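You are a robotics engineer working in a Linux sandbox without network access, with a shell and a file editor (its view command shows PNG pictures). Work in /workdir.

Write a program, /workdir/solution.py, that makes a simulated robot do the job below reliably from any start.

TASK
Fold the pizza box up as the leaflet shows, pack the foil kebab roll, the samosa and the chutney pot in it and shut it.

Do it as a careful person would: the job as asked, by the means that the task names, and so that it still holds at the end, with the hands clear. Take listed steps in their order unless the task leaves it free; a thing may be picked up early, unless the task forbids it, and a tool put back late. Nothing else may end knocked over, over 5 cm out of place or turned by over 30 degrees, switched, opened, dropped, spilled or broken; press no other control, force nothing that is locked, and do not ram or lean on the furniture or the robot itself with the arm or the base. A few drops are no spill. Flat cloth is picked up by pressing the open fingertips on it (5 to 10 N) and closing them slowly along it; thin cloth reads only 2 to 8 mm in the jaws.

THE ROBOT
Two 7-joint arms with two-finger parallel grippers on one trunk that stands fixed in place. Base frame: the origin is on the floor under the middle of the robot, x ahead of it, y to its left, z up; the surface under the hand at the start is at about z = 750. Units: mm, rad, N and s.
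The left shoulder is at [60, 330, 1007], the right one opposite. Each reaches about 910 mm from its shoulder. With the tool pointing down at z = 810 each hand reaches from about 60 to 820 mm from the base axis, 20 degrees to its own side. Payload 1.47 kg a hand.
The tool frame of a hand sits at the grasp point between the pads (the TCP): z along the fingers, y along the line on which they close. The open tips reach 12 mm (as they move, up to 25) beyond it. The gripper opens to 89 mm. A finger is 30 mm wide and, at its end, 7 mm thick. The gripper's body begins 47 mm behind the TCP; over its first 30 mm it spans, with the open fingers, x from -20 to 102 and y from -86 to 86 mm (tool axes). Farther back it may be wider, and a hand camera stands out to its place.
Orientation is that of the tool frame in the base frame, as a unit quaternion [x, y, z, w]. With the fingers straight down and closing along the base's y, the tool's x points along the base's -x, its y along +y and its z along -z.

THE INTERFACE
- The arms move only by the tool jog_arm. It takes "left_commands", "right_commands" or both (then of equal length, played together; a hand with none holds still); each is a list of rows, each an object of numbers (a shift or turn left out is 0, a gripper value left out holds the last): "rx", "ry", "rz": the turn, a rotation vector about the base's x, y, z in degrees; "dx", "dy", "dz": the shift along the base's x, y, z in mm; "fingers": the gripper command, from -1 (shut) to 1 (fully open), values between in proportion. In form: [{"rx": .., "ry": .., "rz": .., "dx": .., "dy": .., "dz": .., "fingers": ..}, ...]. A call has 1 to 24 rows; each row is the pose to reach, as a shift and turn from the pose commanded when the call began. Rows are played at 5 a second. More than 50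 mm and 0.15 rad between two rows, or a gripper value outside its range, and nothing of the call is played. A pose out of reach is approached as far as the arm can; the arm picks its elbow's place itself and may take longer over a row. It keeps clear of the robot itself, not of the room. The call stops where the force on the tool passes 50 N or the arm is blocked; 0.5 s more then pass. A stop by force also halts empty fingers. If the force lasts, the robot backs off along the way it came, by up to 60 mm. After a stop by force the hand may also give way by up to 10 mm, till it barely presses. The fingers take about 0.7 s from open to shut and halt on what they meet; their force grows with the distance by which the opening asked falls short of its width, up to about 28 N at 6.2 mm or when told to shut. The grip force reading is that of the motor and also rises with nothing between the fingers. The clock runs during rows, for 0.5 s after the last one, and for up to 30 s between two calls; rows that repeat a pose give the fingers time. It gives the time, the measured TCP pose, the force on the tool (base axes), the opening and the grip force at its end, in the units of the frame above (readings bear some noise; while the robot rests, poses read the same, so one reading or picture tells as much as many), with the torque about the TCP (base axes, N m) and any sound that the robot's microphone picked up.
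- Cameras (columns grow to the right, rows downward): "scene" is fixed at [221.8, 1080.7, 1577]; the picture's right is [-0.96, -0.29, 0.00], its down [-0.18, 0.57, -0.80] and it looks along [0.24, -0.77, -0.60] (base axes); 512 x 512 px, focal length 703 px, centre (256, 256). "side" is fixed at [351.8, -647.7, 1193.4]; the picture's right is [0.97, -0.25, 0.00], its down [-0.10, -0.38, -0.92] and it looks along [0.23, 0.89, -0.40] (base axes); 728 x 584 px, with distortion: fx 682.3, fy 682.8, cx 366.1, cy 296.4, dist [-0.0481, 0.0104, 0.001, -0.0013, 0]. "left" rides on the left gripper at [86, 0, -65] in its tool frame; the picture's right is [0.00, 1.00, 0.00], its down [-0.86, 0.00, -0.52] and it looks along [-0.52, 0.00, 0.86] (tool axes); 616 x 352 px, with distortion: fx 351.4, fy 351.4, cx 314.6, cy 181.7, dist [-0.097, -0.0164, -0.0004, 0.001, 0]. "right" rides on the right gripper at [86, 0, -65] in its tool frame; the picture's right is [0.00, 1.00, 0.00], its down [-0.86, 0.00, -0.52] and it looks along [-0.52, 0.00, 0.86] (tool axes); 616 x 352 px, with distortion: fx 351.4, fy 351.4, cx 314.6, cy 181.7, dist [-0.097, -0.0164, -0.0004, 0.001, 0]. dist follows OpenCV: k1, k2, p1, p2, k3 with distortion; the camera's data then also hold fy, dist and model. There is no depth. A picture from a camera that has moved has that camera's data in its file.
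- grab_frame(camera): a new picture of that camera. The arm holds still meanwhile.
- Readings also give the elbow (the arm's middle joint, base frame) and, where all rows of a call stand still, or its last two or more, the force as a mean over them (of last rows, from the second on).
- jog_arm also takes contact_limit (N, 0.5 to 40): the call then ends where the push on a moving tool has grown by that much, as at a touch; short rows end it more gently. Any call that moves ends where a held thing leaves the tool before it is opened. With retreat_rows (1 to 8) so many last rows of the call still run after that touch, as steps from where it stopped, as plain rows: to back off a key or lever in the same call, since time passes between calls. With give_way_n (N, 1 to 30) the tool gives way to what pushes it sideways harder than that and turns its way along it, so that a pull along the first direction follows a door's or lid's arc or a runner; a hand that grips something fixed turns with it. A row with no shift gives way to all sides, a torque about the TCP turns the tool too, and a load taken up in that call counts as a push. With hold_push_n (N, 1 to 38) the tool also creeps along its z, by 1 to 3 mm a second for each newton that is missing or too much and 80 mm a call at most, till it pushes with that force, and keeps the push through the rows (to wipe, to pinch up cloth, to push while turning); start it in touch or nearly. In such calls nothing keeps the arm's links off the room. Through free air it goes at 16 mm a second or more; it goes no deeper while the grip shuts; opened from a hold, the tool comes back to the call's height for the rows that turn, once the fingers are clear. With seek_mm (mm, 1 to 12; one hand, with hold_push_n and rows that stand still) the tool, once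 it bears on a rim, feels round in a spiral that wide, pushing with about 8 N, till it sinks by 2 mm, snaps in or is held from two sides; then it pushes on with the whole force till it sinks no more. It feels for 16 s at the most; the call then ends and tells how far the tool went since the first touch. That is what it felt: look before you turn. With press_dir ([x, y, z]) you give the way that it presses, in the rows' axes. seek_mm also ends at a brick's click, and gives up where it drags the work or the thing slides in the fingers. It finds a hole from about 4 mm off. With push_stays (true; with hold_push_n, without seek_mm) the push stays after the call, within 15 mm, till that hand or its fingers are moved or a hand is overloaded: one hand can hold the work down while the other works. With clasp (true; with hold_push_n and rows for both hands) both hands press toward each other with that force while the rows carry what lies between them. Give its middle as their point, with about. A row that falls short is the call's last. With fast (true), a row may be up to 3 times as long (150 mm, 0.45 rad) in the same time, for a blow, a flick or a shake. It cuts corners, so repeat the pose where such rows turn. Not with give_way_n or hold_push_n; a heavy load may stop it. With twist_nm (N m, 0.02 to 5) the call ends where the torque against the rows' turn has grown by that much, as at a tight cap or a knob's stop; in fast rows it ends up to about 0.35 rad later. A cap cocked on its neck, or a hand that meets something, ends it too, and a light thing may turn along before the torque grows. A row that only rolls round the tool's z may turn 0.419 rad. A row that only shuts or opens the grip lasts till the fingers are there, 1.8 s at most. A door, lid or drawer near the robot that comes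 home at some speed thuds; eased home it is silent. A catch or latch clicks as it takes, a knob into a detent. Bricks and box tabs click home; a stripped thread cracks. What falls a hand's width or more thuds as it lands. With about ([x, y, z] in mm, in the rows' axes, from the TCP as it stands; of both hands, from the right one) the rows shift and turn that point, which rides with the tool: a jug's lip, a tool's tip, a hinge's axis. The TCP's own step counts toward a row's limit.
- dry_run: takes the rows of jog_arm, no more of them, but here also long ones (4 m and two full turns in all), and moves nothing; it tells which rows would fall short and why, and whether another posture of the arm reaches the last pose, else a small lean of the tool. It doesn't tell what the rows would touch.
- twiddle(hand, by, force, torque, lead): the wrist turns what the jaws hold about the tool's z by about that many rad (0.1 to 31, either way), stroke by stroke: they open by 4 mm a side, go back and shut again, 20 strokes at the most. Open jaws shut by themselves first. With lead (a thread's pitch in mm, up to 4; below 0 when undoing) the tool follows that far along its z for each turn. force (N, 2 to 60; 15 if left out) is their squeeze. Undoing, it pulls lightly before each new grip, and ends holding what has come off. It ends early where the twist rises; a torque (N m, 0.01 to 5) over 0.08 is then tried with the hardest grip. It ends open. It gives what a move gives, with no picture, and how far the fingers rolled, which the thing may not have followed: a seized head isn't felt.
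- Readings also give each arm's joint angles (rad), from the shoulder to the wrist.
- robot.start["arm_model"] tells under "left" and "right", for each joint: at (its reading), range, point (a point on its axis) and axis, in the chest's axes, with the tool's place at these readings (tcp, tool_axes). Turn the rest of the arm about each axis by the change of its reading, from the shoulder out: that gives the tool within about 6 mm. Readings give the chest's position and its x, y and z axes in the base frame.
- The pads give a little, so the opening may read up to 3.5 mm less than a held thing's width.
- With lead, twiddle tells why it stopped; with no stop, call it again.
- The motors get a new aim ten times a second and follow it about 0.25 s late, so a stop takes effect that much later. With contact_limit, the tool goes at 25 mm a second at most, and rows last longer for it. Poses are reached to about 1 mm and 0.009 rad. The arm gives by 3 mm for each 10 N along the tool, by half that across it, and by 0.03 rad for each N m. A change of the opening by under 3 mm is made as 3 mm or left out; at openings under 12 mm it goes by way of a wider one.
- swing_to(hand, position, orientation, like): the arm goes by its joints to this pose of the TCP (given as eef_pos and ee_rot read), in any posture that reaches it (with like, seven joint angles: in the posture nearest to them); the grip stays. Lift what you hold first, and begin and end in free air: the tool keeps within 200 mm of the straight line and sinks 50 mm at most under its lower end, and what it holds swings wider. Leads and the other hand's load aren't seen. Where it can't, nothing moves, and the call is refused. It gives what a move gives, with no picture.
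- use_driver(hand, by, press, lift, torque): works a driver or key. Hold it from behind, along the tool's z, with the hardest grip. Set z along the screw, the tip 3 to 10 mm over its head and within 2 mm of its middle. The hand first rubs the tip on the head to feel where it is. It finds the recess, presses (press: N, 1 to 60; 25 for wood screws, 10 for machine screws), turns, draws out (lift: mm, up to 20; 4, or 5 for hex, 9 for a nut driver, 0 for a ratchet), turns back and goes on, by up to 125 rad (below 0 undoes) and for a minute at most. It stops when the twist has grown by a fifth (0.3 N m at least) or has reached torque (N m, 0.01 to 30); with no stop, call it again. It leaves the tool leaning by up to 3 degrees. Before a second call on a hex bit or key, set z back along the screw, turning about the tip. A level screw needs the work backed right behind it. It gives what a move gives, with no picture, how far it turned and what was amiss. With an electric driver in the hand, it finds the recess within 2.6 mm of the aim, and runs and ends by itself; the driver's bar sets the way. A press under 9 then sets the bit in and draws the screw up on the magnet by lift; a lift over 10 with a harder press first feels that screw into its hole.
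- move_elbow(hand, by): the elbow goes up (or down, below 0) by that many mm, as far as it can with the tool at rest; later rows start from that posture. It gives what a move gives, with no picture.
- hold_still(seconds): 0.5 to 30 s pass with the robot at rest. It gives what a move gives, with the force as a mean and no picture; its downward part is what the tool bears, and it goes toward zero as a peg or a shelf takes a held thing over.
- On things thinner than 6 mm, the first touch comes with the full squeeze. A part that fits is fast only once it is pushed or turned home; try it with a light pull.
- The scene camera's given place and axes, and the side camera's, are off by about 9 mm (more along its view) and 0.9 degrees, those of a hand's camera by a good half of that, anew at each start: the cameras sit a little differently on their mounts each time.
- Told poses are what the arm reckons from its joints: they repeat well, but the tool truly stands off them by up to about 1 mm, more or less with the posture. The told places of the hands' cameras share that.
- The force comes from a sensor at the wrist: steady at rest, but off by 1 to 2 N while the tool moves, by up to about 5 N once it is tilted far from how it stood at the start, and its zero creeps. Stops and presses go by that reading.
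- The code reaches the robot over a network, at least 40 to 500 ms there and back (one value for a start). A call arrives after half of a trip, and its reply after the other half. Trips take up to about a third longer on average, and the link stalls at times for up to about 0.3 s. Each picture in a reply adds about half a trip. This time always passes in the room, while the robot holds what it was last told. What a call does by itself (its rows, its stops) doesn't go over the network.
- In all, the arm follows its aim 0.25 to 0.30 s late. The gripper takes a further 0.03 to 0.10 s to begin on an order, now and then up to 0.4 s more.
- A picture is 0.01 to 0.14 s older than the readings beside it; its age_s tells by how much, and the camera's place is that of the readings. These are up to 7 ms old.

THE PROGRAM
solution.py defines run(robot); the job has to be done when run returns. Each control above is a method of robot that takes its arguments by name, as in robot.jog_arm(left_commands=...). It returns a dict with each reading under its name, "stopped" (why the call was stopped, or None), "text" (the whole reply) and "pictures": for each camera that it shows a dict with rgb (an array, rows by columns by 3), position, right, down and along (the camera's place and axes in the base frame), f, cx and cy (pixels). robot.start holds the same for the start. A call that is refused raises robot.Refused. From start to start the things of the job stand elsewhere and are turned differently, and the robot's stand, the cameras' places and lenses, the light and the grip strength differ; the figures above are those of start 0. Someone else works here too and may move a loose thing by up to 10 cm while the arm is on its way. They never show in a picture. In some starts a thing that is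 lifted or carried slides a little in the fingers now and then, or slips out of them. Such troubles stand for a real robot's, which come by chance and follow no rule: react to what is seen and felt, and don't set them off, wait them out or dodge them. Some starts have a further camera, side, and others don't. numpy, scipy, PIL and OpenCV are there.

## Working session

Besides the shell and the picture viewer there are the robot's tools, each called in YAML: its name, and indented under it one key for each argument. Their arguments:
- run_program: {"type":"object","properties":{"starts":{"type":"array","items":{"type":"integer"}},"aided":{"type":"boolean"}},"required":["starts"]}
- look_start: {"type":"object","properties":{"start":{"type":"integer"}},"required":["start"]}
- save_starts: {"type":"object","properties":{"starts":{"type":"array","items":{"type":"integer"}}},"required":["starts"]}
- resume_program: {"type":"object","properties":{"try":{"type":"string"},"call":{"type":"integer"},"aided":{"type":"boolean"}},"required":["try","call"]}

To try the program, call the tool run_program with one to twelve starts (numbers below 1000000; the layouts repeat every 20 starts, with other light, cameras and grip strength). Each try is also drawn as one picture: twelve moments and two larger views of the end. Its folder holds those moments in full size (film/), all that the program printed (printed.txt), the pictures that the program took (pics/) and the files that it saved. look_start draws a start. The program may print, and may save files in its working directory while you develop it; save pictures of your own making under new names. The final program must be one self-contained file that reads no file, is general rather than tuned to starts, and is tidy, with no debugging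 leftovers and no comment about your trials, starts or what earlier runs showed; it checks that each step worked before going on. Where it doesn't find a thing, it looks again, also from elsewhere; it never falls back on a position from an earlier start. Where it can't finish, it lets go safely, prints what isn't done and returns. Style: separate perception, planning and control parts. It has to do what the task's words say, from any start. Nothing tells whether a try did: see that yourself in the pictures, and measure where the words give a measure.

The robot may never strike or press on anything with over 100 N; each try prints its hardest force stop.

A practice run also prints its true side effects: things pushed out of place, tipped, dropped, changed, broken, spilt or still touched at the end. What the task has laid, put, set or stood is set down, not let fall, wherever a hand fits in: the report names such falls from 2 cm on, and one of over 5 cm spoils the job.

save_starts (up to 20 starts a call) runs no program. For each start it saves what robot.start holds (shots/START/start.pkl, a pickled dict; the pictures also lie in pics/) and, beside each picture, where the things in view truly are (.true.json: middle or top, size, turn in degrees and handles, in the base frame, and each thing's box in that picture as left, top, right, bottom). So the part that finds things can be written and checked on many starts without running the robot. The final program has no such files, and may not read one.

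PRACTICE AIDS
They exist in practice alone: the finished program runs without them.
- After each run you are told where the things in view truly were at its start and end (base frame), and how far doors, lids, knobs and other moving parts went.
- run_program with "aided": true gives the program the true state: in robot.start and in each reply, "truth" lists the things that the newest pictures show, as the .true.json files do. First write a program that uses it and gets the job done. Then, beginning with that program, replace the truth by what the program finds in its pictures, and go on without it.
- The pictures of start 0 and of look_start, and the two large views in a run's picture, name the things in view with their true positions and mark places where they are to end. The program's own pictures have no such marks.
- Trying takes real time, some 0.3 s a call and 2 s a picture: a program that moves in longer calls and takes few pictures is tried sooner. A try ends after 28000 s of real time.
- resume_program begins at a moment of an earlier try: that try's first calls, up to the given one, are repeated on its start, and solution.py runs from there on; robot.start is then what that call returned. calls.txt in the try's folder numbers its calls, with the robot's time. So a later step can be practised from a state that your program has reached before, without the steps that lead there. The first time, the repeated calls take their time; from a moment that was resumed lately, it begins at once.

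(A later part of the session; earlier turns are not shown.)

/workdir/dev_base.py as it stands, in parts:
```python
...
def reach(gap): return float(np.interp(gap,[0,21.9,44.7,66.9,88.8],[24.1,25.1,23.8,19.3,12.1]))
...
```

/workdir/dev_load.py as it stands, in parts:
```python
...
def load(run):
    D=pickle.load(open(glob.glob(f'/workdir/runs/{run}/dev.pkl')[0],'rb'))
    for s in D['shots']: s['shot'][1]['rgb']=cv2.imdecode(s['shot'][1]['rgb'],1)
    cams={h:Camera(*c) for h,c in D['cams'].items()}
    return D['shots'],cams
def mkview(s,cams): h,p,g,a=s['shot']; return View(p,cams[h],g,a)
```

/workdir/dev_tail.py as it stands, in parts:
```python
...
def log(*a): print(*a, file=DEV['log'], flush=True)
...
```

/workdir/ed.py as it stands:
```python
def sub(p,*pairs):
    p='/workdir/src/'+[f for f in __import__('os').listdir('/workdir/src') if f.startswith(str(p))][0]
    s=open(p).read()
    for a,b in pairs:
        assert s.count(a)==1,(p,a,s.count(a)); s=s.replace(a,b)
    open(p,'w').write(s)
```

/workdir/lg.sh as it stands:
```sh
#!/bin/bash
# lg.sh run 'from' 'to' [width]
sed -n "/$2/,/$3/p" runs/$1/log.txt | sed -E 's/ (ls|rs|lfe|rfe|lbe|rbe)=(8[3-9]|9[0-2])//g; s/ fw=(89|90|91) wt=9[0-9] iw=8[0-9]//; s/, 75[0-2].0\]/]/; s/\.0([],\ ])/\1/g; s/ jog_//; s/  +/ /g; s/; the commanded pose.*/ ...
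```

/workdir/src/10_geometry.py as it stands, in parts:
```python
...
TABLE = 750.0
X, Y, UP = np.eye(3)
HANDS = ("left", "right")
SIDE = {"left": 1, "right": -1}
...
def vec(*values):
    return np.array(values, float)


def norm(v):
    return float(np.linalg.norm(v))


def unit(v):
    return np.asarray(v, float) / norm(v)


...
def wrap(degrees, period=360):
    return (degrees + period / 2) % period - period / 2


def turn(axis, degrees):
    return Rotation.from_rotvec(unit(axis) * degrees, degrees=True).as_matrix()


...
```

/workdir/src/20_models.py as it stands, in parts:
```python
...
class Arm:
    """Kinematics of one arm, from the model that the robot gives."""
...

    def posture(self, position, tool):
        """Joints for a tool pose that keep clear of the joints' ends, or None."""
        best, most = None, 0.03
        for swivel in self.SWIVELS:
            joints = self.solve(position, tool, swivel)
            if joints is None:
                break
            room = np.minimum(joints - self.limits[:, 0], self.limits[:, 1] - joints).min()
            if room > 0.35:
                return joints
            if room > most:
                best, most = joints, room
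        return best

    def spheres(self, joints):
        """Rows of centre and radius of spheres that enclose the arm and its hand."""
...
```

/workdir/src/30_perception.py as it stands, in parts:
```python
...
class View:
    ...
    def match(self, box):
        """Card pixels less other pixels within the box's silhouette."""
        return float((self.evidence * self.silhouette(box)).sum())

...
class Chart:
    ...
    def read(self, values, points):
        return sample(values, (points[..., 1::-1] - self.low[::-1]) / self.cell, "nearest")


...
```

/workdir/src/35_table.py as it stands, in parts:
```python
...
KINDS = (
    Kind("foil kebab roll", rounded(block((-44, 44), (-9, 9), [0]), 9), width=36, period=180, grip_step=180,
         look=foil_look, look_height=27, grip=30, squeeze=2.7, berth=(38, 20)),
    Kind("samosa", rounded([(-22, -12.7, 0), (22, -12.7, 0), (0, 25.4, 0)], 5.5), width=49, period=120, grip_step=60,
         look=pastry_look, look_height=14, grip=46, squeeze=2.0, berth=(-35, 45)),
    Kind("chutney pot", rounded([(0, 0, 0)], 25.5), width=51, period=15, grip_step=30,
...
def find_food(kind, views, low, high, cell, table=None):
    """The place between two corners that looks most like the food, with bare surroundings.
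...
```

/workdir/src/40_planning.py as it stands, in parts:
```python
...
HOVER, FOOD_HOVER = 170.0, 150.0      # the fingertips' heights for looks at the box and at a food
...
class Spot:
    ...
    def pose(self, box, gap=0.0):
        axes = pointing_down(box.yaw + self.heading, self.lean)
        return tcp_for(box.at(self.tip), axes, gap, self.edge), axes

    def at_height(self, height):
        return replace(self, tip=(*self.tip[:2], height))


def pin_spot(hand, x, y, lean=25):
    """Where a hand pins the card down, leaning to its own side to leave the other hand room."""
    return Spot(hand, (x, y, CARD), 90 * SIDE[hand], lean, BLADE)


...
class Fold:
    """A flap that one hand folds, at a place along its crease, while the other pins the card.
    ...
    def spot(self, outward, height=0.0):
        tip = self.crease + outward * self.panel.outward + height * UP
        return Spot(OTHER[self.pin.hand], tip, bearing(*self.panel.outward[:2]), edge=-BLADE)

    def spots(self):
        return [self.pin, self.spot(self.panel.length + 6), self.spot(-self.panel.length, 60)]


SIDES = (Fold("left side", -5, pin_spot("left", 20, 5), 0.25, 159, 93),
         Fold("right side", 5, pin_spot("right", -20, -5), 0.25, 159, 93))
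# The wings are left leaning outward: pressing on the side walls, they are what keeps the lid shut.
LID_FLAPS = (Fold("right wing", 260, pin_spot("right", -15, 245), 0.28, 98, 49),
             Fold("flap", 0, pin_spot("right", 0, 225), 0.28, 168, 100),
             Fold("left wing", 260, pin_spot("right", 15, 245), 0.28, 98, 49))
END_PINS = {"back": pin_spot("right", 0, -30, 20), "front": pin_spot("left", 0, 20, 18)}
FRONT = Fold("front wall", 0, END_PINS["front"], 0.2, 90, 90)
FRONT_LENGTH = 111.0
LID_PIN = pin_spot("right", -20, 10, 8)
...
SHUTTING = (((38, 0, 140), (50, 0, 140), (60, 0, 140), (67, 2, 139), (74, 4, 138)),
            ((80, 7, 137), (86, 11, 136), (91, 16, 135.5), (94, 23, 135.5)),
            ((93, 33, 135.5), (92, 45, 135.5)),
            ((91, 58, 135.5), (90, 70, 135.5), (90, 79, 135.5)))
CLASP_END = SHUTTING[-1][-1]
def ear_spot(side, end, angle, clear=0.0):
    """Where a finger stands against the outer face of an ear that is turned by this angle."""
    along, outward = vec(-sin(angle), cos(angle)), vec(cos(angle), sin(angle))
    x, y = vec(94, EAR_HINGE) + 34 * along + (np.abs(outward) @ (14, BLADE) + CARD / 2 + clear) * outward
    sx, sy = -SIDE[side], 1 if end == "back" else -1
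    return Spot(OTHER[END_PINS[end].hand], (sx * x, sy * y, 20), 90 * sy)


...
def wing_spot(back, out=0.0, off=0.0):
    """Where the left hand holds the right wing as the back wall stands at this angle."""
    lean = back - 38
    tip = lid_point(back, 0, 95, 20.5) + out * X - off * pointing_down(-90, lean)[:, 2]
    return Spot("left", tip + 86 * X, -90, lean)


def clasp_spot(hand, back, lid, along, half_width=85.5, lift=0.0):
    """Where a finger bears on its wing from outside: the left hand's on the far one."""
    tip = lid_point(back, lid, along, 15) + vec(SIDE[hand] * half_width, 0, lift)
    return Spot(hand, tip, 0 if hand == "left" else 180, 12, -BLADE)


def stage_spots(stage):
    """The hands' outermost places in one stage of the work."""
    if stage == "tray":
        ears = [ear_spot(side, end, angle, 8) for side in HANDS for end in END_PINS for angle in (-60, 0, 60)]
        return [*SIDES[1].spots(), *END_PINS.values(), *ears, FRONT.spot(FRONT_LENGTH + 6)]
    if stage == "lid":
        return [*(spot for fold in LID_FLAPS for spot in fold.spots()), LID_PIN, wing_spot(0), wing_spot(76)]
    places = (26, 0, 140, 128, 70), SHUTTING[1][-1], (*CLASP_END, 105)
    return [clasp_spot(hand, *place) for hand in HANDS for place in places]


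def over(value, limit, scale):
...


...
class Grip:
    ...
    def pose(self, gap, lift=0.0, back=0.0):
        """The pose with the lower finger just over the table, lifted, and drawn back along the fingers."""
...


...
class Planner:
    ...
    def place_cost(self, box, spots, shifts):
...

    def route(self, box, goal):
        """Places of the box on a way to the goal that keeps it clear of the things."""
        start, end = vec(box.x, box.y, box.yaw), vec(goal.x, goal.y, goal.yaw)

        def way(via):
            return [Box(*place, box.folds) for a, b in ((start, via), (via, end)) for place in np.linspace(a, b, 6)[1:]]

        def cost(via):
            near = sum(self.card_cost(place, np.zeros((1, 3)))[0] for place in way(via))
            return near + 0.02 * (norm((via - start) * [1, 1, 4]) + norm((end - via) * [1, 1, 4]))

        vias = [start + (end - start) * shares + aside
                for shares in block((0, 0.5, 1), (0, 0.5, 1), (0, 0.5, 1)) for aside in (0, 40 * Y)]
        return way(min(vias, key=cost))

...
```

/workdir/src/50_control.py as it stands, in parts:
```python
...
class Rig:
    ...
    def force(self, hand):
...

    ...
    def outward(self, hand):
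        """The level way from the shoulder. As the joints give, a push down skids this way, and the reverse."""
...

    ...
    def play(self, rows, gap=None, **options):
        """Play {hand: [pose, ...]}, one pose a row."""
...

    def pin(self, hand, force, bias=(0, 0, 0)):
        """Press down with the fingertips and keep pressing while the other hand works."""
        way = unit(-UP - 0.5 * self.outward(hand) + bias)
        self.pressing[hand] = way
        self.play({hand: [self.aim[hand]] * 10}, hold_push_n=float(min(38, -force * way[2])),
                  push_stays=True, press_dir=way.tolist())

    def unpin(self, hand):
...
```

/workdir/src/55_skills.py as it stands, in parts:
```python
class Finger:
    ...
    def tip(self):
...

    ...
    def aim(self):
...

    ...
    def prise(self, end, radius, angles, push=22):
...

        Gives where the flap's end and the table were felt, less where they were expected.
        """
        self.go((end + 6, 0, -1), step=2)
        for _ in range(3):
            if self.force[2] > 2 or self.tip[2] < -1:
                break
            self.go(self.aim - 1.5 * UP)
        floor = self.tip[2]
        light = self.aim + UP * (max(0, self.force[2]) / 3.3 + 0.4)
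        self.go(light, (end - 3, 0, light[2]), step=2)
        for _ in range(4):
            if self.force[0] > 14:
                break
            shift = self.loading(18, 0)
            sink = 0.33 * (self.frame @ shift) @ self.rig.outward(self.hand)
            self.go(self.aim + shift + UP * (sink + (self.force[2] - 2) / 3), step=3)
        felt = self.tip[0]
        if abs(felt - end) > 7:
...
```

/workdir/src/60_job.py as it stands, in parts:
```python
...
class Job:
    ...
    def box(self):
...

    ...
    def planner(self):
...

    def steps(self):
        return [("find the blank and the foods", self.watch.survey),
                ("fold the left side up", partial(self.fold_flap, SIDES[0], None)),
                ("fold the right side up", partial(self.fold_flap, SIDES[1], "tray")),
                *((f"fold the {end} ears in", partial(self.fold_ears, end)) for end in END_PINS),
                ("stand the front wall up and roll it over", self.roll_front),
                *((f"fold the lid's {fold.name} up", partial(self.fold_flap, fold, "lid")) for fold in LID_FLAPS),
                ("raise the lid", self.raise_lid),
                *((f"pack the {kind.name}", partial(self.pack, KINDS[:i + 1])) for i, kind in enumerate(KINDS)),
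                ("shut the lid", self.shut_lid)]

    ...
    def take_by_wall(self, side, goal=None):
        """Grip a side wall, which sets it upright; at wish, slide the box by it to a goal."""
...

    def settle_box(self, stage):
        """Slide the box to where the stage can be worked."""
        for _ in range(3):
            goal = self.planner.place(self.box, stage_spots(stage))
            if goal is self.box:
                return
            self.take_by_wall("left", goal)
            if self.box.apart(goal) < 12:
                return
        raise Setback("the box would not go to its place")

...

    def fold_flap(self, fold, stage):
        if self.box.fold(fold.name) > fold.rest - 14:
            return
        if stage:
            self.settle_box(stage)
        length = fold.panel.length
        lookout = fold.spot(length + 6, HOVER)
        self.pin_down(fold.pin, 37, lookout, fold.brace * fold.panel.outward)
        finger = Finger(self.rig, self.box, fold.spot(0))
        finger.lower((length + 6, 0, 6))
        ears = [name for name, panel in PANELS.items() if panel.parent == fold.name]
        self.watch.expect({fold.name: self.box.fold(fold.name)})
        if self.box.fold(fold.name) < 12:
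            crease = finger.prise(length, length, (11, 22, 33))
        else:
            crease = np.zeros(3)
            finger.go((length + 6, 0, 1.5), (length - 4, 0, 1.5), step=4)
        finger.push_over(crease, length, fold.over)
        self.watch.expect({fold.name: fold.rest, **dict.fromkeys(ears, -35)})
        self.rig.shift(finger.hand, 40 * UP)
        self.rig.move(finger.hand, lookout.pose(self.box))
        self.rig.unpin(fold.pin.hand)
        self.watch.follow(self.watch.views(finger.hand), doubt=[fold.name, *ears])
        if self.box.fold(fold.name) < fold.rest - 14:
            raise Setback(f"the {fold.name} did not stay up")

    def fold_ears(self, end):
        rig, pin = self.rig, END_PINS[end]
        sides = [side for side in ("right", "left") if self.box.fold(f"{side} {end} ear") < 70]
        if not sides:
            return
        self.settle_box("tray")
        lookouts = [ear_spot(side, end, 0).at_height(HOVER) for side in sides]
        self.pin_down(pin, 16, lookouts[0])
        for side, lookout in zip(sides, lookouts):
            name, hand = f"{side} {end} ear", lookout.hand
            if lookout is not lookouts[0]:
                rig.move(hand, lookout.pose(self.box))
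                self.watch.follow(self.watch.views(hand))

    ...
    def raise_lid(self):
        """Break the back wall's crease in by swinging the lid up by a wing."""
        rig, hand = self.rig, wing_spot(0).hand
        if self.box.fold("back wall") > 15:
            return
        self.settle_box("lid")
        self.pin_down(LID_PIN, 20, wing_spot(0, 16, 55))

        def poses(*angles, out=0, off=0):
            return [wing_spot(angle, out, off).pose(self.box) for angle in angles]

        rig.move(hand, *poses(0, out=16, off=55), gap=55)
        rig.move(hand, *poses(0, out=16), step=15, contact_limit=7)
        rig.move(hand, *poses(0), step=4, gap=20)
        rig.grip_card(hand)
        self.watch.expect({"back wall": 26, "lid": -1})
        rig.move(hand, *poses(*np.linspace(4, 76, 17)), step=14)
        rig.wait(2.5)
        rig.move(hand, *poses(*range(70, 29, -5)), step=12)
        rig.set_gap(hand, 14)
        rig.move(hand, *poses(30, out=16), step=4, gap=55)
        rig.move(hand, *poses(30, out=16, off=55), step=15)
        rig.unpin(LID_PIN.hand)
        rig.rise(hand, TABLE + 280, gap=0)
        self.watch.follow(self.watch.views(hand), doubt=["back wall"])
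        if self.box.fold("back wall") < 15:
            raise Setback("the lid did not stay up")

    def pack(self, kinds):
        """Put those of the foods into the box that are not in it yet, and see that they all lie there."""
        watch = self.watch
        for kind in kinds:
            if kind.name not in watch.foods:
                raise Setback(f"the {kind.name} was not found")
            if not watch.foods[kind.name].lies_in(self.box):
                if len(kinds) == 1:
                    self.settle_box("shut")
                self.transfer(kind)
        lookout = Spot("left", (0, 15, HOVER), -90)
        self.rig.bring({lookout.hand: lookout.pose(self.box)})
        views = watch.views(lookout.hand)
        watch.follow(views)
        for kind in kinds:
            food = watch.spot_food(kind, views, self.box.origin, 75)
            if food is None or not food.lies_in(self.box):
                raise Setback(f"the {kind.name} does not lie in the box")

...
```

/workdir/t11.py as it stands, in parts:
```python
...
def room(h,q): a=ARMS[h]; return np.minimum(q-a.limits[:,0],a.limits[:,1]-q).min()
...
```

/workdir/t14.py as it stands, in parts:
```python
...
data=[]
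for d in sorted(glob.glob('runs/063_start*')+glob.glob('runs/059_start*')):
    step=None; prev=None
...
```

```bash
cd /workdir && python3 - <<'E'
from ed import sub
sub('50',('''        way = unit(-UP - 0.5 * self.outward(hand) + bias)
        self.pressing[hand] = way
        self.play({hand: [self.aim[hand]] * 10}, hold_push_n=float(min(38, -force * way[2])),
                  push_stays=True, press_dir=way.tolist())
''','''        push, outward = brace - UP, self.outward(hand)
        aside = np.cross(UP, outward) * SIDE[hand]
        # The arm is softer along its reach than across it: the way to press is not that of the push.
        way = unit(-UP + outward * (0.72 * push @ outward - 0.45) + aside * (1.6 * push @ aside - 0.08))
        self.pressing[hand] = way
        self.play({hand: [self.aim[hand]] * 10}, hold_push_n=float(min(38, force * push @ way)),
                  push_stays=True, press_dir=way.tolist())
'''),('def pin(self, hand, force, bias=(0, 0, 0)):','def pin(self, hand, force, brace):'))
sub('55',('''        floor = self.tip[2]
        light = self.aim + UP * (max(0, self.force[2]) / 3.3 + 0.4)
''','''        floor = self.tip[2] if self.force[2] > 2 else 0.7      # beyond the table's edge, none is felt
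        light = self.aim + UP * (floor - self.tip[2] + max(0, self.force[2]) / 3.3 + 0.4)
'''))
sub('40',('''SIDES = (Fold("left side", -5, pin_spot("left", 20, 5), 0.25, 159, 93),
         Fold("right side", 5, pin_spot("right", -20, -5), 0.25, 159, 93))
''','''def side_fold(side, hand):
    """The fold of a side wall while this hand pins the base."""
    return Fold(f"{side} side", -5 * SIDE[hand], pin_spot(hand, 20 * SIDE[side], 5 * SIDE[hand]), 0.27, 159, 93)


'''),
('''def stage_spots(stage):
    """The hands' outermost places in one stage of the work."""
    if stage == "tray":
        ears = [ear_spot(side, end, angle, 8) for side in HANDS for end in END_PINS for angle in (-60, 0, 60)]
        return [*SIDES[1].spots(), *END_PINS.values(), *ears, FRONT.spot(FRONT_LENGTH + 6)]
    if stage == "lid":
        return [*(spot for fold in LID_FLAPS for spot in fold.spots()), LID_PIN, wing_spot(0), wing_spot(76)]
    places = (26, 0, 140, 128, 70), SHUTTING[1][-1], (*CLASP_END, 105)
    return [clasp_spot(hand, *place) for hand in HANDS for place in places]
''','''# The hands' outermost places in each stage of the work.
TRAY_WORK = [*END_PINS.values(), FRONT.spot(FRONT_LENGTH + 6),
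             *(ear_spot(side, end, angle, 8) for side in HANDS for end in END_PINS for angle in (-60, 0, 60))]
LID_WORK = [*(spot for fold in LID_FLAPS for spot in fold.spots()), LID_PIN, wing_spot(0), wing_spot(76)]
CLASP_WORK = [clasp_spot(hand, *place) for hand in HANDS
              for place in ((26, 0, 140, 128, 70), SHUTTING[1][-1], (*CLASP_END, 105))]
'''),
('''    def route(self, box, goal):''','''    def pair_cost(self, box, *spots):
        """The cost of both hands at their spots at once: joints near their ends, arms near each other."""
        arms = [self.arms[spot.hand] for spot in spots]
        postures = [arm.posture(*spot.pose(box)) for arm, spot in zip(arms, spots)]
        if any(joints is None for joints in postures):
            return 100
        first, second = (arm.spheres(joints) for arm, joints in zip(arms, postures))
        overlap = first[:, 3, None] + second[:, 3] - np.linalg.norm(first[:, None, :3] - second[:, :3], axis=2)
        return over(overlap.max(), 31, 4) + over(-min(map(Arm.room, arms, postures)), -0.3, 0.1)

    def first_side(self, box):
        """The side that is best folded where the blank lies, and by which hand."""
        def cost(fold):
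            pin, start, end = fold.spots()
            pairs = (pin.at_height(HOVER), start.at_height(HOVER)), (pin, start), (pin, end)
            return (self.place_cost(box, fold.spots(), np.zeros((1, 3)))[0] + 1.5 * (fold.name == "right side")
                    + max(self.pair_cost(box, *pair) for pair in pairs))

        return min((side_fold(side, hand) for side in HANDS for hand in HANDS), key=cost)

    def route(self, box, goal):'''))
sub('20',('''    def posture(self, position, tool):''','''    def room(self, joints):
        """How far the joints are from the nearest end of their ranges."""
        return np.minimum(joints - self.limits[:, 0], self.limits[:, 1] - joints).min()

    def posture(self, position, tool):'''),
('room = np.minimum(joints - self.limits[:, 0], self.limits[:, 1] - joints).min()\n            if','room = self.room(joints)\n            if'))
sub('60',('''                ("fold the left side up", partial(self.fold_flap, SIDES[0], None)),
                ("fold the right side up", partial(self.fold_flap, SIDES[1], "tray")),
''','''                ("fold one side up", self.fold_first_side),
                ("fold the other side up", self.fold_second_side),
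'''),('partial(self.fold_flap, fold, "lid")','partial(self.fold_flap, fold, LID_WORK)'),
('''    def settle_box(self, stage):
        """Slide the box to where the stage can be worked."""
        for _ in range(3):
            goal = self.planner.place(self.box, stage_spots(stage))
            if goal is self.box:
                return
            self.take_by_wall("left", goal)
''','''    def standing_sides(self):
        return [side for side in HANDS if self.box.fold(f"{side} side") > 79]

    def settle_box(self, spots):
        """Slide the box to where the hands can work at these spots."""
        for _ in range(3):
            goal = self.planner.place(self.box, spots)
            if goal is self.box:
                return
            self.take_by_wall(max(HANDS, key=lambda side: min(60, self.box.fold(f"{side} side"))), goal)
'''),
('''    def fold_flap(self, fold, stage):
        if self.box.fold(fold.name) > fold.rest - 14:
            return
        if stage:
            self.settle_box(stage)
''','''    def fold_first_side(self):
        if not self.standing_sides():
            self.fold_flap(self.planner.first_side(self.box))

    def fold_second_side(self):
        for side in HANDS:
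            fold = side_fold(side, side)
            self.fold_flap(fold, TRAY_WORK + fold.spots())

    def fold_flap(self, fold, spots=None):
        """Fold a flap, unless it stands already; with spots, slide the box to where they are in reach."""
        if self.box.fold(fold.name) > fold.rest - 14:
            return
        if spots:
            self.settle_box(spots)
'''),('self.settle_box("lid")','self.settle_box(LID_WORK)'))
import re
s=open('src/60_job.py').read().replace('self.settle_box("tray")','self.settle_box(TRAY_WORK)').replace('self.settle_box("shut")','self.settle_box(CLASP_WORK)'); open('src/60_job.py','w').write(s)
E
./lg.sh 063_start4 'STEP pack the foil' 'STEP pack the chut' 250 | grep -E -B9 -A3 SETBACK | sed -E 's/ (bw|l|lf|llw|rlw)=-?[0-9]+//g' | cut -c1-170; grep -E "FOOD" runs/063_start4/log.txt | tail -n +4 | cut -c1-120 | grep -v chutney | tail -22
```

```text
 # 481 879.4 l [323.3 -48.1 943.9] F[ 0.6 0.2 -0.5] g30.0/0.1 [[414, -37] 8]
 # 482 880.6 l [323.4 -48.4 944.1] F[ 0.5 0.1 -0.3] g0.0/19 [[414, -37] 8]
FIT 64 q=0.88 err 0.9 -0.6 0.4/49.6/99.3/45/26.4/-0.8
 # 484 885.6 swin l [676.1 52. 931.3] F[ 0.6 0.3 -0.6] g0.0/18.3 [[414, -37] 8]
FOOD 65 foil kebab roll s=0.60 [685.5 53. ] 94 ([693, 51, 764], -76, 0)
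 # 486 887.6 l [670.7 53. 835.7] F[ 0.7 0.6 -0.3] g56.5/0.1 [[414, -37] 8]
FOOD 66 foil kebab roll s=0.59 [683.5 52.5] 108 ([693, 51, 764], -76, 0)
 # 488 889.4 l [667.9 52.4 835.9] F[ 0.7 -0.2 -0.5] g56.5/0.1 [[414, -37] 8]
 # 489 892.1 l [677. 52. 798.6] F[0.4 0.2 0.4] g56.5/0.1 [[414, -37] 8] stopped in row 9 (left hand): the force on the tool changed by as much as was asked
SETBACK stopped in row 9 (left hand): the force on the tool changed by as much as was asked
 # 490 893.2 l [676.9 52.1 798.7] F[ 0.6 0.1 -0.5] g70.3/0.2 [[414, -37] 8]
 # 491 895.4 l [676.5 52.1 938.7] F[ 0.6 -0.1 -0.6] g70.3/0.1 [[414, -37] 8]
 # 492 898.9 swin l [ 330. 329.8 1080.1] F[ 0.3 -0.1 -0.5] g70.3/0.1 [[414, -37] 8]
--
 # 546 980.6 l [688.7 159.9 782.8] F[ 0.6 0.1 -0.7] g52.1/0.1 [[414, -37] 8]
 # 547 982.1 l [688.7 159.9 782.9] F[ 0.6 0.3 -0.5] g49.1/0 [[414, -37] 8]
 # 548 983.5 l [688.7 159.9 782.9] F[ 0.6 0.3 -0.5] g46.8/0.4 [[414, -37] 8]
 # 549 984.5 l [688.7 159.8 782.9] F[ 0.6 0. -0.5] g45.1/7.7 [[414, -37] 8]
 # 550 985.8 l [687.7 159.5 797.7] F[ 0.8 0.2 -1. ] g45.1/7.3 [[414, -37] 8]
 # 551 987.1 l [685.1 160.1 856.4] F[ 0.9 0.3 -1.2] g45.1/6.7 [[414, -37] 8]
 # 552 989.2 l [552.3 96.9 858.2] F[ 0.7 0.3 -0.8] g43.3/0 [[414, -37] 8] stopped in row 7 (left hand): the held thing left the tool
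 # 553 990.4 hold [[414, -37] 8]
 # 554 991.8 l [552.4 96.8 858.2] F[ 0.6 0.2 -0.5] g40.3/0.1 [[414, -37] 8]
SETBACK the samosa is not in the fingers line [1921, 1742, 1759, 1503, 1496, 1475] ['logged', 'pack', 'transfer', 'carry_along', 'carry', 'tighten']
 # 555 993.2 l [552.4 96.8 858.2] F[ 0.4 0. -0.8] g54.4/0 [[414, -37] 8]
 # 556 994.5 l [552.2 97.3 939.4] F[ 0.5 0.4 -0.9] g54.4/0.1 [[414, -37] 8]
 # 557 998.4 swin l [ 330.2 330.1 1080.4] F[ 0.6 0.1 -0.2] g54.4/0.1 [[414, -37] 8]
--
FOOD 84 samosa s=0.81 [709. 166.5] 98 ([716, 159, 764], -140, 0)
FOOD 84 chutney pot s=0.83 [ 666.5 -168.5] 0 ([665, -167, 764], 25, 0)
 # 571 1023.4 swin r [ 329.6 -270.2 1080.2] F[ 0.7 -0.2 1.2] g0.0/18.5 [[414, -37] 8]
 # 572 1027.1 swin l [702.1 165.5 921.4] F[ 0.1 0.2 -0.4] g0.0/17.2 [[414, -37] 8]
FOOD 85 samosa s=0.89 [710.2 164.2] 99 ([716, 159, 764], -140, 0)
 # 574 1029.9 l [704.7 163.2 828.9] F[ 0.3 0.1 -0.2] g69.3/0 [[414, -37] 8]
FOOD 86 samosa s=0.97 [709.4 164.2] 101 ([716, 159, 764], -140, 0)
 # 576 1031.4 l [704.6 163. 829. ] F[ 0.4 0.3 -0.4] g69.3/0 [[414, -37] 8]
 # 577 1034.8 l [703.8 162.3 775. ] F[-0.6 0. 1.1] g69.3/0.1 [[414, -37] 8] stopped in row 10 (left hand): the force on the tool changed by as much as was asked
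SETBACK stopped in row 10 (left hand): the force on the tool changed by as much as was asked
 # 578 1036.6 l [703.8 163. 774.1] F[-0.2 -0.3 0.5] g83.2/0 [[414, -37] 8]
 # 579 1038.5 l [703.9 163.6 938.7] F[0.2 0.4 0.1] g83.2/0.1 [[414, -37] 8]
 # 580 1041.5 swin l [ 329.6 330.2 1079.4] F[ 0.1 0.2 -0.4] g83.2/0.1 [[414, -37] 8]
FOOD 23 samosa s=0.81 [684. 164.] 105 ([680.0, 164.0, 764.0], 103.0, 0)
FOOD 65 foil kebab roll s=0.60 [685.5  53. ] 94 ([693.0, 51.0, 764.0], -76.0, 0)
FOOD 66 foil kebab roll s=0.59 [683.5  52.5] 108 ([693.0, 51.0, 764.0], -76.0, 0)
FOOD 72 foil kebab roll s=0.50 [606.5  84. ] 101 ([610.0, 86.0, 764.0], -78.0, 0)
FOOD 72 samosa s=0.82 [684. 164.] 105 ([680.0, 164.0, 764.0], 103.0, 0)
FOOD 73 foil kebab roll s=0.57 [608.   88.5] 106 ([610.0, 86.0, 764.0], -78.0, 0)
FOOD 74 foil kebab roll s=0.53 [601.5  88. ] 101 ([610.0, 86.0, 764.0], -78.0, 0)
FOOD 76 foil kebab roll s=0.54 [452.  -21.3] 97 ([452.0, -17.0, 767.0], -81.0, 0)
FOOD 77 samosa s=0.92 [685.5 164. ] 104 ([680.0, 164.0, 764.0], 103.0, 0)
FOOD 78 samosa s=0.95 [687.9 164.9] 104 ([680.0, 164.0, 764.0], 103.0, 0)
FOOD 84 foil kebab roll s=0.48 [449.  -18.5] 94 ([452.0, -17.0, 767.0], -81.0, 0)
FOOD 84 samosa s=0.81 [709.  166.5] 98 ([716.0, 159.0, 764.0], -140.0, 0)
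FOOD 85 samosa s=0.89 [710.2 164.2] 99 ([716.0, 159.0, 764.0], -140.0, 0)
FOOD 86 samosa s=0.97 [709.4 164.2] 101 ([716.0, 159.0, 764.0], -140.0, 0)
FOOD 92 foil kebab roll s=0.47 [449. -21.] 94 ([452.0, -17.0, 767.0], -81.0, 0)
FOOD 92 samosa s=0.81 [709. 164.] 101 ([716.0, 159.0, 764.0], -140.0, 0)
FOOD 93 samosa s=0.89 [710.3 164.3] 99 ([716.0, 159.0, 764.0], -140.0, 0)
FOOD 94 samosa s=0.98 [709.5 164.3] 101 ([716.0, 159.0, 764.0], -140.0, 0)
FOOD 96 foil kebab roll s=0.53 [450.3 -20.9] 90 ([452.0, -17.0, 767.0], -81.0, 0)
FOOD 96 samosa s=0.92 [375.3   0.1] 38 ([381.0, 1.0, 767.0], -82.0, 0)
FOOD 100 foil kebab roll s=0.53 [447.4 -16.8] 97 ([452.0, -17.0, 767.0], -81.0, 0)
FOOD 100 samosa s=0.92 [375.4  -0.3] 38 ([381.0, 1.0, 767.0], -82.0, 0)
```

```bash
cd /workdir && f(){ ./lg.sh $1 'STEP pack the foil' 'STEP shut' 250 | grep -E -B$2 -A0 SETBACK | sed -E 's/ (bw|l|lf|llw|rlw)=-?[0-9]+//g' | cut -c1-150; }; f 063_start7 6; grep FOOD runs/063_start7/log.txt | grep foil | tail -n +2 | head -4; f 063_start10 14;  f 063_start6 7; grep FOOD runs/063_start6/log.txt | grep samosa | tail -n +2 | head -4; sed -n 60,160p src/35_table.py
```

```text
 # 420 714 swin r [722.1 -38.9 931.2] F[ 0.3 -0.7 -0.2] g0.0/20.2 [[472, 21] 12]
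FOOD 49 foil kebab roll s=0.66 [733.5 -27.5] 97 ([738, -29, 764], -84, 0)
 # 422 715.9 r [718.5 -28.2 835.8] F[-0.1 -0.3 -0.3] g56.1/0.1 [[472, 21] 12]
FOOD 50 foil kebab roll s=0.61 [734.5 -25. ] 99 ([738, -29, 764], -84, 0)
 # 424 717.1 r [719.6 -25.5 836.5] F[ 0.1 -0.5 0. ] g56.1/0.2 [[472, 21] 12]
 # 425 719.4 r [727.1 -26.1 806.2] F[ 0.3 -0.8 -0.1] g56.1/0 [[472, 21] 12] stopped in row 8 (right hand): the force on the tool changed by as much as
SETBACK stopped in row 8 (right hand): the force on the tool changed by as much as was asked
FOOD 49 foil kebab roll s=0.66 [733.5 -27.5] 97 ([738.0, -29.0, 764.0], -84.0, 0)
FOOD 50 foil kebab roll s=0.61 [734.5 -25. ] 99 ([738.0, -29.0, 764.0], -84.0, 0)
FOOD 56 foil kebab roll s=0.57 [679.   -3.5] 105 ([679.0, -2.0, 764.0], -80.0, 0)
FOOD 57 foil kebab roll s=0.65 [679.   1.] 101 ([679.0, -2.0, 764.0], -80.0, 0)
 # 430 811.6 l [779.8 91.5 798.9] F[-0.3 -0.8 0.4] g31.6/3.7 [[531, 117] 20]
 # 431 813.1 l [776.2 90.8 859.1] F[-0.7 -0.8 1.1] g31.3/3.6 [[531, 117] 20]
 # 432 815.6 l [663.6 119.5 859.9] F[-0.2 -0.2 0.8] g31.3/3.4 [[531, 117] 20]
 # 433 817.7 l [556.6 145.8 861.5] F[0.3 0.3 1. ] g31.3/3.3 [[466, 115] 15]
FIT 51 q=0.38 err 63 15.7 -0.2/49.8/99.4/45/25.2/-0.9
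FIT 51 q=1.00 err -1 -1.2 -0.5/49.8/99.4/45/25.2/-0.9
 # 435 821.7 l [780.7 89.4 859. ] F[-0.6 -0.4 0.9] g31.3/2.9 [[466, 115] 15]
 # 436 825.5 l [780.3 91. 799.8] F[-0.3 -1. 0.8] g31.3/3.4 [[466, 115] 15]
 # 437 826.5 l [780.3 91. 797.7] F[-0.3 -0.7 0.8] g31.3/2.7 [[466, 115] 15]
 # 438 827.5 l [780.2 90.7 795.8] F[-0.3 -0.7 1.1] g31.3/3.2 [[466, 115] 15]
 # 439 828.6 l [780.7 90.8 794.2] F[-0.1 -0.5 3.2] g31.3/3.7 [[466, 115] 15]
 # 440 829.9 l [780.8 90.8 792.8] F[-0.5 -0.7 1.2] g48.1/0.2 [[466, 115] 15]
 # 441 831.5 l [769.1 90.7 830.7] F[-0.6 -0.5 0.7] g48.1/0 [[466, 115] 15]
 # 442 833.1 l [765.7 91.1 932.9] F[-0.6 -0.6 1.5] g48.1/0 [[466, 115] 15]
SETBACK the box has been moved line [1921, 1742, 1761] ['logged', 'pack', 'transfer']
 # 460 822.9 l [702.2 222.9 777.2] F[-0.2 0. -0.1] g49.1/0.1 [[466, 13] 8]
 # 461 823.8 l [702.3 223. 777.4] F[-0.2 0.1 0.1] g47.2/4.8 [[466, 13] 8]
 # 462 825.2 l [702.7 222.8 792.4] F[-0.3 -0.5 -0.4] g47.2/4.2 [[466, 13] 8]
 # 463 826.5 l [703. 222.9 851.7] F[-0.2 -0.1 -0.2] g45.2/0.1 [[466, 13] 8] stopped in row 3 (left hand): the held thing left the tool
 # 464 827.7 hold [[466, 13] 8]
 # 465 829.2 l [702.7 222.8 851.6] F[-0.2 -0.2 0. ] g41.9/0.1 [[466, 13] 8]
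 # 466 830.1 l [702.8 222.8 851.6] F[-0.2 -0.1 -0.1] g39.2/0.1 [[466, 13] 8]
SETBACK the samosa is not in the fingers line [1921, 1742, 1759, 1503, 1496, 1475] ['logged', 'pack', 'transfer', 'carry_along', 'carry', 'tighten']
FOOD 53 samosa s=0.89 [709.1 226.1] 0 ([704.0, 226.0, 764.0], 115.0, 0)
FOOD 54 samosa s=0.94 [709.1 226.9] 115 ([704.0, 226.0, 764.0], 115.0, 0)
FOOD 60 samosa s=0.82 [674. 214.] 15 ([669.0, 210.0, 764.0], 129.0, 0)
FOOD 61 samosa s=0.90 [674.  212.5] 9 ([669.0, 210.0, 764.0], 129.0, 0)

def pastry_look(chart, view, height):
    warm, green = chart.of(view, view.colour, height).transpose(2, 0, 1)
    return ramp(warm, 0.66, 0.84) * ramp(green, 0.1, 0.2)


def pot_look(chart, view, height):
    warm, green = chart.of(view, view.colour, height).transpose(2, 0, 1)
    return ramp(green - 0.5 * np.abs(warm), 0.06, 0.13) * ramp(warm, -0.15, -0.05)


def rounded(corners, radius):
    """The outline of a polygon grown by a radius."""
    rim = np.array([corner + radius * vec(cos(a), sin(a), 0) for corner in corners for a in range(0, 360, 15)])
    return rim[cv2.convexHull(np.float32(rim[:, :2]), returnPoints=False)[:, 0]]


@dataclass
class Kind:
    """A sort of food. It is gripped along its own y, where it has the given width."""
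    name: str
    outline: np.ndarray
    width: float
    period: float       # the turn after which it looks the same
    grip_step: float    # the turn between two ways to grip it
    look: object
    look_height: float
    grip: float         # the opening at which the jaws hold it
    squeeze: float      # the least force that they should feel then
    berth: tuple        # its place in the box


FOOD_HEIGHT = 29.0
KINDS = (
    Kind("foil kebab roll", rounded(block((-44, 44), (-9, 9), [0]), 9), width=36, period=180, grip_step=180,
         look=foil_look, look_height=27, grip=30, squeeze=2.7, berth=(38, 20)),
    Kind("samosa", rounded([(-22, -12.7, 0), (22, -12.7, 0), (0, 25.4, 0)], 5.5), width=49, period=120, grip_step=60,
         look=pastry_look, look_height=14, grip=46, squeeze=2.0, berth=(-35, 45)),
    Kind("chutney pot", rounded([(0, 0, 0)], 25.5), width=51, period=15, grip_step=30,
         look=pot_look, look_height=26, grip=49, squeeze=4.0, berth=(-35, -25)),
)


@dataclass
class Food:
    kind: Kind
    centre: np.ndarray
    yaw: float
    score: float = 1.0

    def outline(self):
        return self.centre + self.kind.outline @ turn(UP, self.yaw).T

    def cloud(self):
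        rim = along_outline(self.outline(), 6)[0]
        return np.vstack([rim, (rim + self.centre) / 2]) + UP * FOOD_HEIGHT

    def spine(self):
        half = max(0, np.ptp(self.kind.outline[:, 0]) - self.kind.width) / 2
        return self.centre + np.outer([-half, 0, half], turn(UP, self.yaw)[:, 0])

    def lies_in(self, box):
        """Whether it is inside the box, and leaves the lid's wings and flap room to enter."""
        x, y, _ = box.local(self.outline()).T
        return np.abs(x).max() < 81 and -70 < y.min() and y.max() < 92


def find_food(kind, views, low, high, cell, table=None):
    """The place between two corners that looks most like the food, with bare surroundings.

    Of several views, three have to agree for a full score. A table's clutter is left out.
    """
    margin = 76
    chart = Chart(np.subtract(low, margin), np.add(high, margin), cell)
    seen = [chart.of(view, cv2.erode(view.seen, np.ones((5, 5))), kind.look_height) for view in views]
    look = sum(kind.look(chart, view, kind.look_height) * mask for view, mask in zip(views, seen))
    look = np.float32(look / np.maximum(sum(seen), min(len(views), 3)))
    if table:
        look *= table.chart.read(table.to_clutter, chart.xy) > 0
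    reach = int(margin / cell) - 1
    best = Food(kind, vec(0, 0, TABLE), 0, -1)
    for yaw in np.arange(0, kind.period, 15 if kind.period <= 15 else 1.5 * cell):
        body = np.zeros((2 * reach + 1,) * 2, np.uint8)
        corners = (kind.outline @ turn(UP, yaw).T)[:, 1::-1] / cell + reach
        cv2.fillConvexPoly(body, np.int32(np.round(corners * 8)), 1, shift=3)
        away = ndimage.distance_transform_edt(body == 0) * cell
        ring = (away > 2) & (away < 14)
        score = cv2.matchTemplate(look, np.float32(body / body.sum() - ring / ring.sum()), cv2.TM_CCORR)
        if score.max() > best.score:
            row, column = np.unravel_index(score.argmax(), score.shape)
            best = Food(kind, vec(*chart.xy[row + reach, column + reach], TABLE), float(yaw), float(score.max()))
    return best
```

```bash
cd /workdir && cat > t15.py <<'E'
from dev_load import *
import re,sys
S=[]
for d in sorted(glob.glob('runs/063_start*')):
    L=open(d+'/log.txt').read(); idx=[]
    lines=L.split('\n')
    for i,l in enumerate(lines):
        m=re.match(r'FOOD (\d+) foil',l)
        if m and not lines[i+1].startswith('FOOD') and ', 764' in l: idx.append(int(m[1]))
    if not idx: continue
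    shots,cams=load(d[5:])
    for i in idx: S.append((d[-2:],i,mkview(shots[i],cams),shots[i]['truth']['foil kebab roll']))
pickle.dump(S,open('/tmp/rolls.pkl','wb')) if 0 else 0
for n,i,v,t in S:
    c=vec(*t['centre'][:2],TABLE); ax=turn(UP,t['yaw']); to=(v.position-c); s=np.sign(to@ax[:,1]); out=[]
    for h in (22,27,31):
        f=find_food(replace(KINDS[0],look_height=h),[v],c[:2]-25,c[:2]+25,1.5); e=(f.centre-c)@ax
        out.append(f"{e[1]*s:5.1f} {e[0]:5.1f} {wrap(f.yaw-t['yaw'],180):4.0f} s{f.score:.2f}")
    print(n,i,'cam',(to@ax*[1,s,1]).round(),' | '.join(out))
print(t)
E
python3 t15.py
```

```text
Traceback (most recent call last):
  File "/workdir/t15.py", line 15, in <module>
    c=vec(*t['centre'][:2],TABLE); ax=turn(UP,t['yaw']); to=(v.position-c); s=np.sign(to@ax[:,1]); out=[]
                                                             ^^^^^^^^^^
AttributeError: 'View' object has no attribute 'position'
```

```bash
cd /workdir && cat src/30_perception.py
```

```text
# ======================================================================================
# Perception
# ======================================================================================
# Colours are log ratios, (R/B, G*G/(R*B)), taken against the table's white: shade drops out.

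CARD_COLOUR = vec(0.44, 0.11)


def log_colour(rgb):
    r, g, b = np.log(np.asarray(rgb, np.float32) + 1).transpose(2, 0, 1)
    return np.dstack([r - b, 2 * g - r - b])


def white_of(pictures):
    """The table's colour in a camera: the common colour that has the card's beside it."""
    bin_size, half = 0.01, 100
    rgb = np.vstack([cv2.GaussianBlur(picture["rgb"], (0, 0), 1.5) for picture in pictures])
    colours = log_colour(rgb)[rgb.max(2) > 60]
    edges = (np.arange(-half, half + 2) - 0.5) * bin_size
    counts = ndimage.gaussian_filter(np.histogram2d(*colours.T, bins=(edges, edges))[0], 2)
    paired = counts * ndimage.shift(ndimage.maximum_filter(counts, 5), -CARD_COLOUR / bin_size, order=1)
    return (np.array(np.unravel_index(paired.argmax(), paired.shape)) - half) * bin_size


def sample(image, pixels, outside="constant"):
    """An image's values at (column, row) places."""
    flat = pixels.reshape(-1, 2)
    values = ndimage.map_coordinates(image, [flat[:, 1], flat[:, 0]], output=np.float32, order=1, mode=outside)
    return values.reshape(pixels.shape[:-1])


@dataclass
class Camera:
    """A hand camera: its white, and how far it sits off its told place (3 in mm, 3 in degrees)."""
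    white: np.ndarray
    offset: np.ndarray = field(default_factory=lambda: np.zeros(6))


class View:
    """One picture, freed of lens distortion and sorted into card, not card and unseen."""

    MARGIN = (32, 16)

    def __init__(self, picture, camera, gap, other_arm):
        self.camera = camera
        self.told = vec(*picture["position"]), np.column_stack([picture[k] for k in ("right", "down", "along")])
        self.focal = vec(picture["f"], picture.get("fy", picture["f"]))
        self.centre = vec(picture["cx"], picture["cy"]) + self.MARGIN
        height, width = picture["rgb"].shape[:2]
        self.shape = height + 2 * self.MARGIN[1], width + 2 * self.MARGIN[0]
        maps = cv2.initUndistortRectifyMap(
            self.matrix(self.centre - self.MARGIN), vec(*picture.get("dist", np.zeros(5))), None,
            self.matrix(self.centre), self.shape[::-1], cv2.CV_32FC1)
        rgb = cv2.remap(np.float32(picture["rgb"]), *maps, cv2.INTER_LINEAR, borderMode=cv2.BORDER_REPLICATE)
        framed = (maps[0] > 1) & (maps[0] < width - 2) & (maps[1] > 1) & (maps[1] < height - 2)
        self.seen = np.float32(framed & ~self.robot_mask(gap, other_arm))
        self.light = np.log(rgb.mean(2) + 1)
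        self.colour = log_colour(cv2.GaussianBlur(rgb, (0, 0), 0.7)) - np.float32(camera.white)
        self.warmth = rgb[..., 0] - rgb[..., 2] * np.float32(np.exp(camera.white[0]))
        warm, green = self.colour.transpose(2, 0, 1)
        share = warm / CARD_COLOUR[0]
        off_hue = np.abs(cv2.GaussianBlur(green - share * CARD_COLOUR[1], (0, 0), 1.0))
        self.card = np.float32(np.clip(share, 0, 1) * np.clip((0.2 - off_hue) / 0.08, 0, 1)
                               * np.clip((2.2 - share) / 0.4, 0, 1) * (rgb.max(2) > 22))
        self.evidence = (2 * self.card - 1) * self.seen

    def matrix(self, centre):
        return np.array([[self.focal[0], 0, centre[0]], [0, self.focal[1], centre[1]], [0, 0, 1]])

    def place(self, offset=None):
        offset = self.camera.offset if offset is None else offset
        position, axes = self.told
        return position + axes @ offset[:3], axes @ Rotation.from_rotvec(offset[3:], degrees=True).as_matrix()

    def project(self, points, offset=None):
        position, axes = self.place(offset)
        local = (points - position) @ axes
        return self.centre + self.focal * local[..., :2] / np.maximum(local[..., 2:], 5)

    def paint(self, outlines):
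        """A mask of the pixels that polygons in space cover."""
        mask = np.zeros(self.shape, np.uint8)
        for outline in outlines:
            cv2.fillPoly(mask, [np.int32(np.round(self.project(outline) * 8))], 1, shift=3)
        return mask

    def robot_mask(self, gap, other_arm):
        """The pixels taken by the hand's own fingers and by the other arm, given as spheres."""
        mask = np.zeros(self.shape, np.uint8)
        position, axes = self.told
        tool = axes @ CAMERA_AXES.T
        for block in finger_blocks(gap, grow=3.5):
            pixels = self.project(position + (block - CAMERA_PLACE) @ tool.T)
            cv2.fillConvexPoly(mask, cv2.convexHull(np.int32(pixels)), 1)
        for *centre, radius in other_arm:
            ball = centre + radius * BALL
            if ((ball - position) @ axes[:, 2]).min() > 20:
                cv2.fillConvexPoly(mask, cv2.convexHull(np.int32(self.project(ball))), 1)
        return mask > 0

    def silhouette(self, box):
        outlines = []
        for name, (axes, shift) in box.frames().items():
            rim = PANELS[name].outline @ axes.T + shift
            outlines += [rim + axes[:, 2] * CARD / 2, rim - axes[:, 2] * CARD / 2]
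        return self.paint(outlines)

    def match(self, box):
        """Card pixels less other pixels within the box's silhouette."""
        return float((self.evidence * self.silhouette(box)).sum())

    def edges(self, box, span):
        """Look across the box's silhouette, span pixels either way, for where the card ends."""
        covered = np.float32(self.silhouette(box))
        found = []
        for index, (name, (axes, shift)) in enumerate(box.frames().items()):
            panel = PANELS[name]
            faces = np.stack([panel.rim + UP * CARD / 2, panel.rim - UP * CARD / 2])
            pixels = self.project(faces @ axes.T + shift)
            tangents = self.project((faces[0] + np.cross(UP, panel.rim_normals)) @ axes.T + shift) - pixels[0]
            across = tangents[:, ::-1] * [1, -1] / (np.linalg.norm(tangents, axis=1)[:, None] + 1e-9)
            for normals in (across, -across):
                outer = ((pixels * normals).sum(2).argmax(0), np.arange(len(normals)))
                probes = pixels[outer][:, None] + normals[:, None] * vec(-4, -2, 1.5, 3, 5)[:, None]
                cover = sample(covered, probes)
                keep = (cover[:, :2].min(1) > 0.5) & (cover[:, 2:].max(1) < 0.5)
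                keep &= sample(self.seen, probes).min(1) > 0.9
                found.append(np.column_stack([np.full(len(keep), index), faces[outer], pixels[outer], normals])[keep])
        found = np.vstack(found)
        pixels, normals = found[:, 4:6], found[:, 6:]
        steps = np.arange(-span - 4, span + 4.1, 0.5)
        lines = pixels[:, None] + normals[:, None] * steps[:, None]
        kernel = np.r_[np.ones(7), 0, -np.ones(7)] / 7
        fall = ndimage.correlate1d(sample(self.card, lines), kernel)
        fall *= ndimage.minimum_filter1d(sample(self.seen, lines), len(kernel)) > 0.9
        best = (fall * (1 - 0.3 * np.abs(steps) / span))[:, 8:-8].argmax(1) + 8
        rows = np.arange(len(best))
        warmth = sample(self.warmth, lines)[rows[:, None], best[:, None] + np.arange(-8, 8)]
        high, low = warmth[:, :3].mean(1), warmth[:, -3:].mean(1)
        share = ((warmth[:, 3:-3] - low[:, None]) / np.maximum(high - low, 1)[:, None]).sum(1)
        fine = np.clip((share - 5.5) * 0.5, -2, 2)
        return Edges(found[:, 0].astype(int), found[:, 1:4], normals,
                     (pixels * normals).sum(1) + steps[best] + fine, fall[rows, best] > 0.45)


@dataclass
class Edges:
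    """Silhouette points: their panel and flat place, and where along its normal each was seen."""
    panel: np.ndarray
    flat: np.ndarray
    normal: np.ndarray
    seen_at: np.ndarray
    found: np.ndarray

    def misses(self, view, frames, offset=None):
        axes, shifts = (np.array(part)[self.panel] for part in zip(*frames.values()))
        pixels = view.project(np.einsum("nij,nj->ni", axes, self.flat) + shifts, offset)
        return (pixels * self.normal).sum(1) - self.seen_at


def fit_box(views, box, creases=(), calibrate=False, spans=(12, 8, 5, 3)):
    """Fit the box's place and the named creases, and at wish the cameras' offsets, to the views.

    Gives the box and the share of its silhouette that lies on an edge of card.
    """
    cameras = list({id(view.camera): view.camera for view in views}.values()) if calibrate else []
    prior = np.r_[box.x, box.y, box.yaw, [box.fold(name) for name in creases], np.zeros(6 * len(cameras))]
    spread = np.r_[10, 10, 3, [1.5] * len(creases), [2, 2, 2, 0.2, 0.2, 0.2] * len(cameras)]

    def unpack(values):
        for camera, offset in zip(cameras, values[3 + len(creases):].reshape(-1, 6)):
            camera.offset = offset
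        return Box(*values[:3], {**box.folds, **dict(zip(creases, values[3:]))})

    def misses(values):
        frames = unpack(values).frames()
        return np.concatenate([e.misses(view, frames) for e, view in zip(edges, views)])

    values = prior.copy()
    for span in spans:
        edges = [view.edges(unpack(values), span) for view in views]
        found = np.concatenate([e.found for e in edges])
        for scale in (span / 2, span / 3, span / 4):
            miss = misses(values)
            slopes = np.column_stack([(misses(values + step) - miss) / 0.01 for step in 0.01 * np.eye(len(values))])
            weighted = slopes.T * found / (1 + (miss / scale) ** 2) ** 2
            values = values - np.linalg.solve(weighted @ slopes + np.diag(spread ** -2.0),
                                              weighted @ miss + (values - prior) / spread ** 2)
    on_edge = found & (np.abs(misses(values)) < 1.5)
    return unpack(values), on_edge.sum() / max(len(on_edge), 40)


def read_fold(views, box, name):
    """The crease's angle that suits the views best; among like ones, the nearest to the box's own."""
    angles = box.fold(name) + np.arange(-150, 60, 6)
    angles = angles[angles > (-70 if "ear" in name else -4)]
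    matches = np.array([sum(view.match(box.folded({name: angle})) for view in views) for angle in angles])
    return float(angles[np.argmax(matches - 6 * np.abs(angles - box.fold(name)))])


class Chart:
    """A grid over the table, rows along x and columns along y."""

    def __init__(self, low, high, cell):
        self.low, self.cell = vec(*low), cell
        self.xy = np.dstack(np.meshgrid(*(np.arange(a, b, cell) for a, b in zip(low, high)), indexing="ij"))
        self.shape = self.xy.shape[:2]

    def points(self, height):
        return np.dstack([self.xy, np.full(self.shape, TABLE + height)])

    def of(self, view, image, height=0.0):
        """An image of a view, laid out on the level plane at this height."""
        pixels = np.float32(view.project(self.points(height)))
        return cv2.remap(image, pixels[..., 0], pixels[..., 1], cv2.INTER_LINEAR)

    def read(self, values, points):
        return sample(values, (points[..., 1::-1] - self.low[::-1]) / self.cell, "nearest")


def search_box(views, box):
    """The place, anywhere before the robot, at which the box's shape covers most card."""
    cell, reach, layer = 6, 66, 20
    chart = Chart((-250, -850), (1300, 900), cell)
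    shape = np.vstack(list(replace(box, x=0, y=0, yaw=0).points("face").values())) - UP * TABLE
    levels = np.round(shape[:, 2] / layer).astype(int)
    evidence = {}
    for level in set(levels):
        count = sum(chart.of(view, view.seen, level * layer) for view in views)
        evidence[level] = sum(chart.of(view, view.evidence, level * layer) for view in views) / np.maximum(count, 1)
    best, most = box, -np.inf
    for yaw in box.yaw + np.arange(-60, 61, 3):
        cells = np.clip(np.round((shape @ turn(UP, yaw).T)[:, :2] / cell).astype(int) + reach, 0, 2 * reach)
        score = 0
        for level, layer_evidence in evidence.items():
            stamp = np.zeros((2 * reach + 1,) * 2, np.float32)
            np.add.at(stamp, tuple(cells[levels == level].T), 1)
            score = score + cv2.matchTemplate(layer_evidence, stamp, cv2.TM_CCORR)
        if score.max() > most:
            row, column = np.unravel_index(score.argmax(), score.shape)
            x, y = chart.xy[row + reach, column + reach]
            best, most = replace(box, x=x, y=y, yaw=yaw), score.max()
    return best
```

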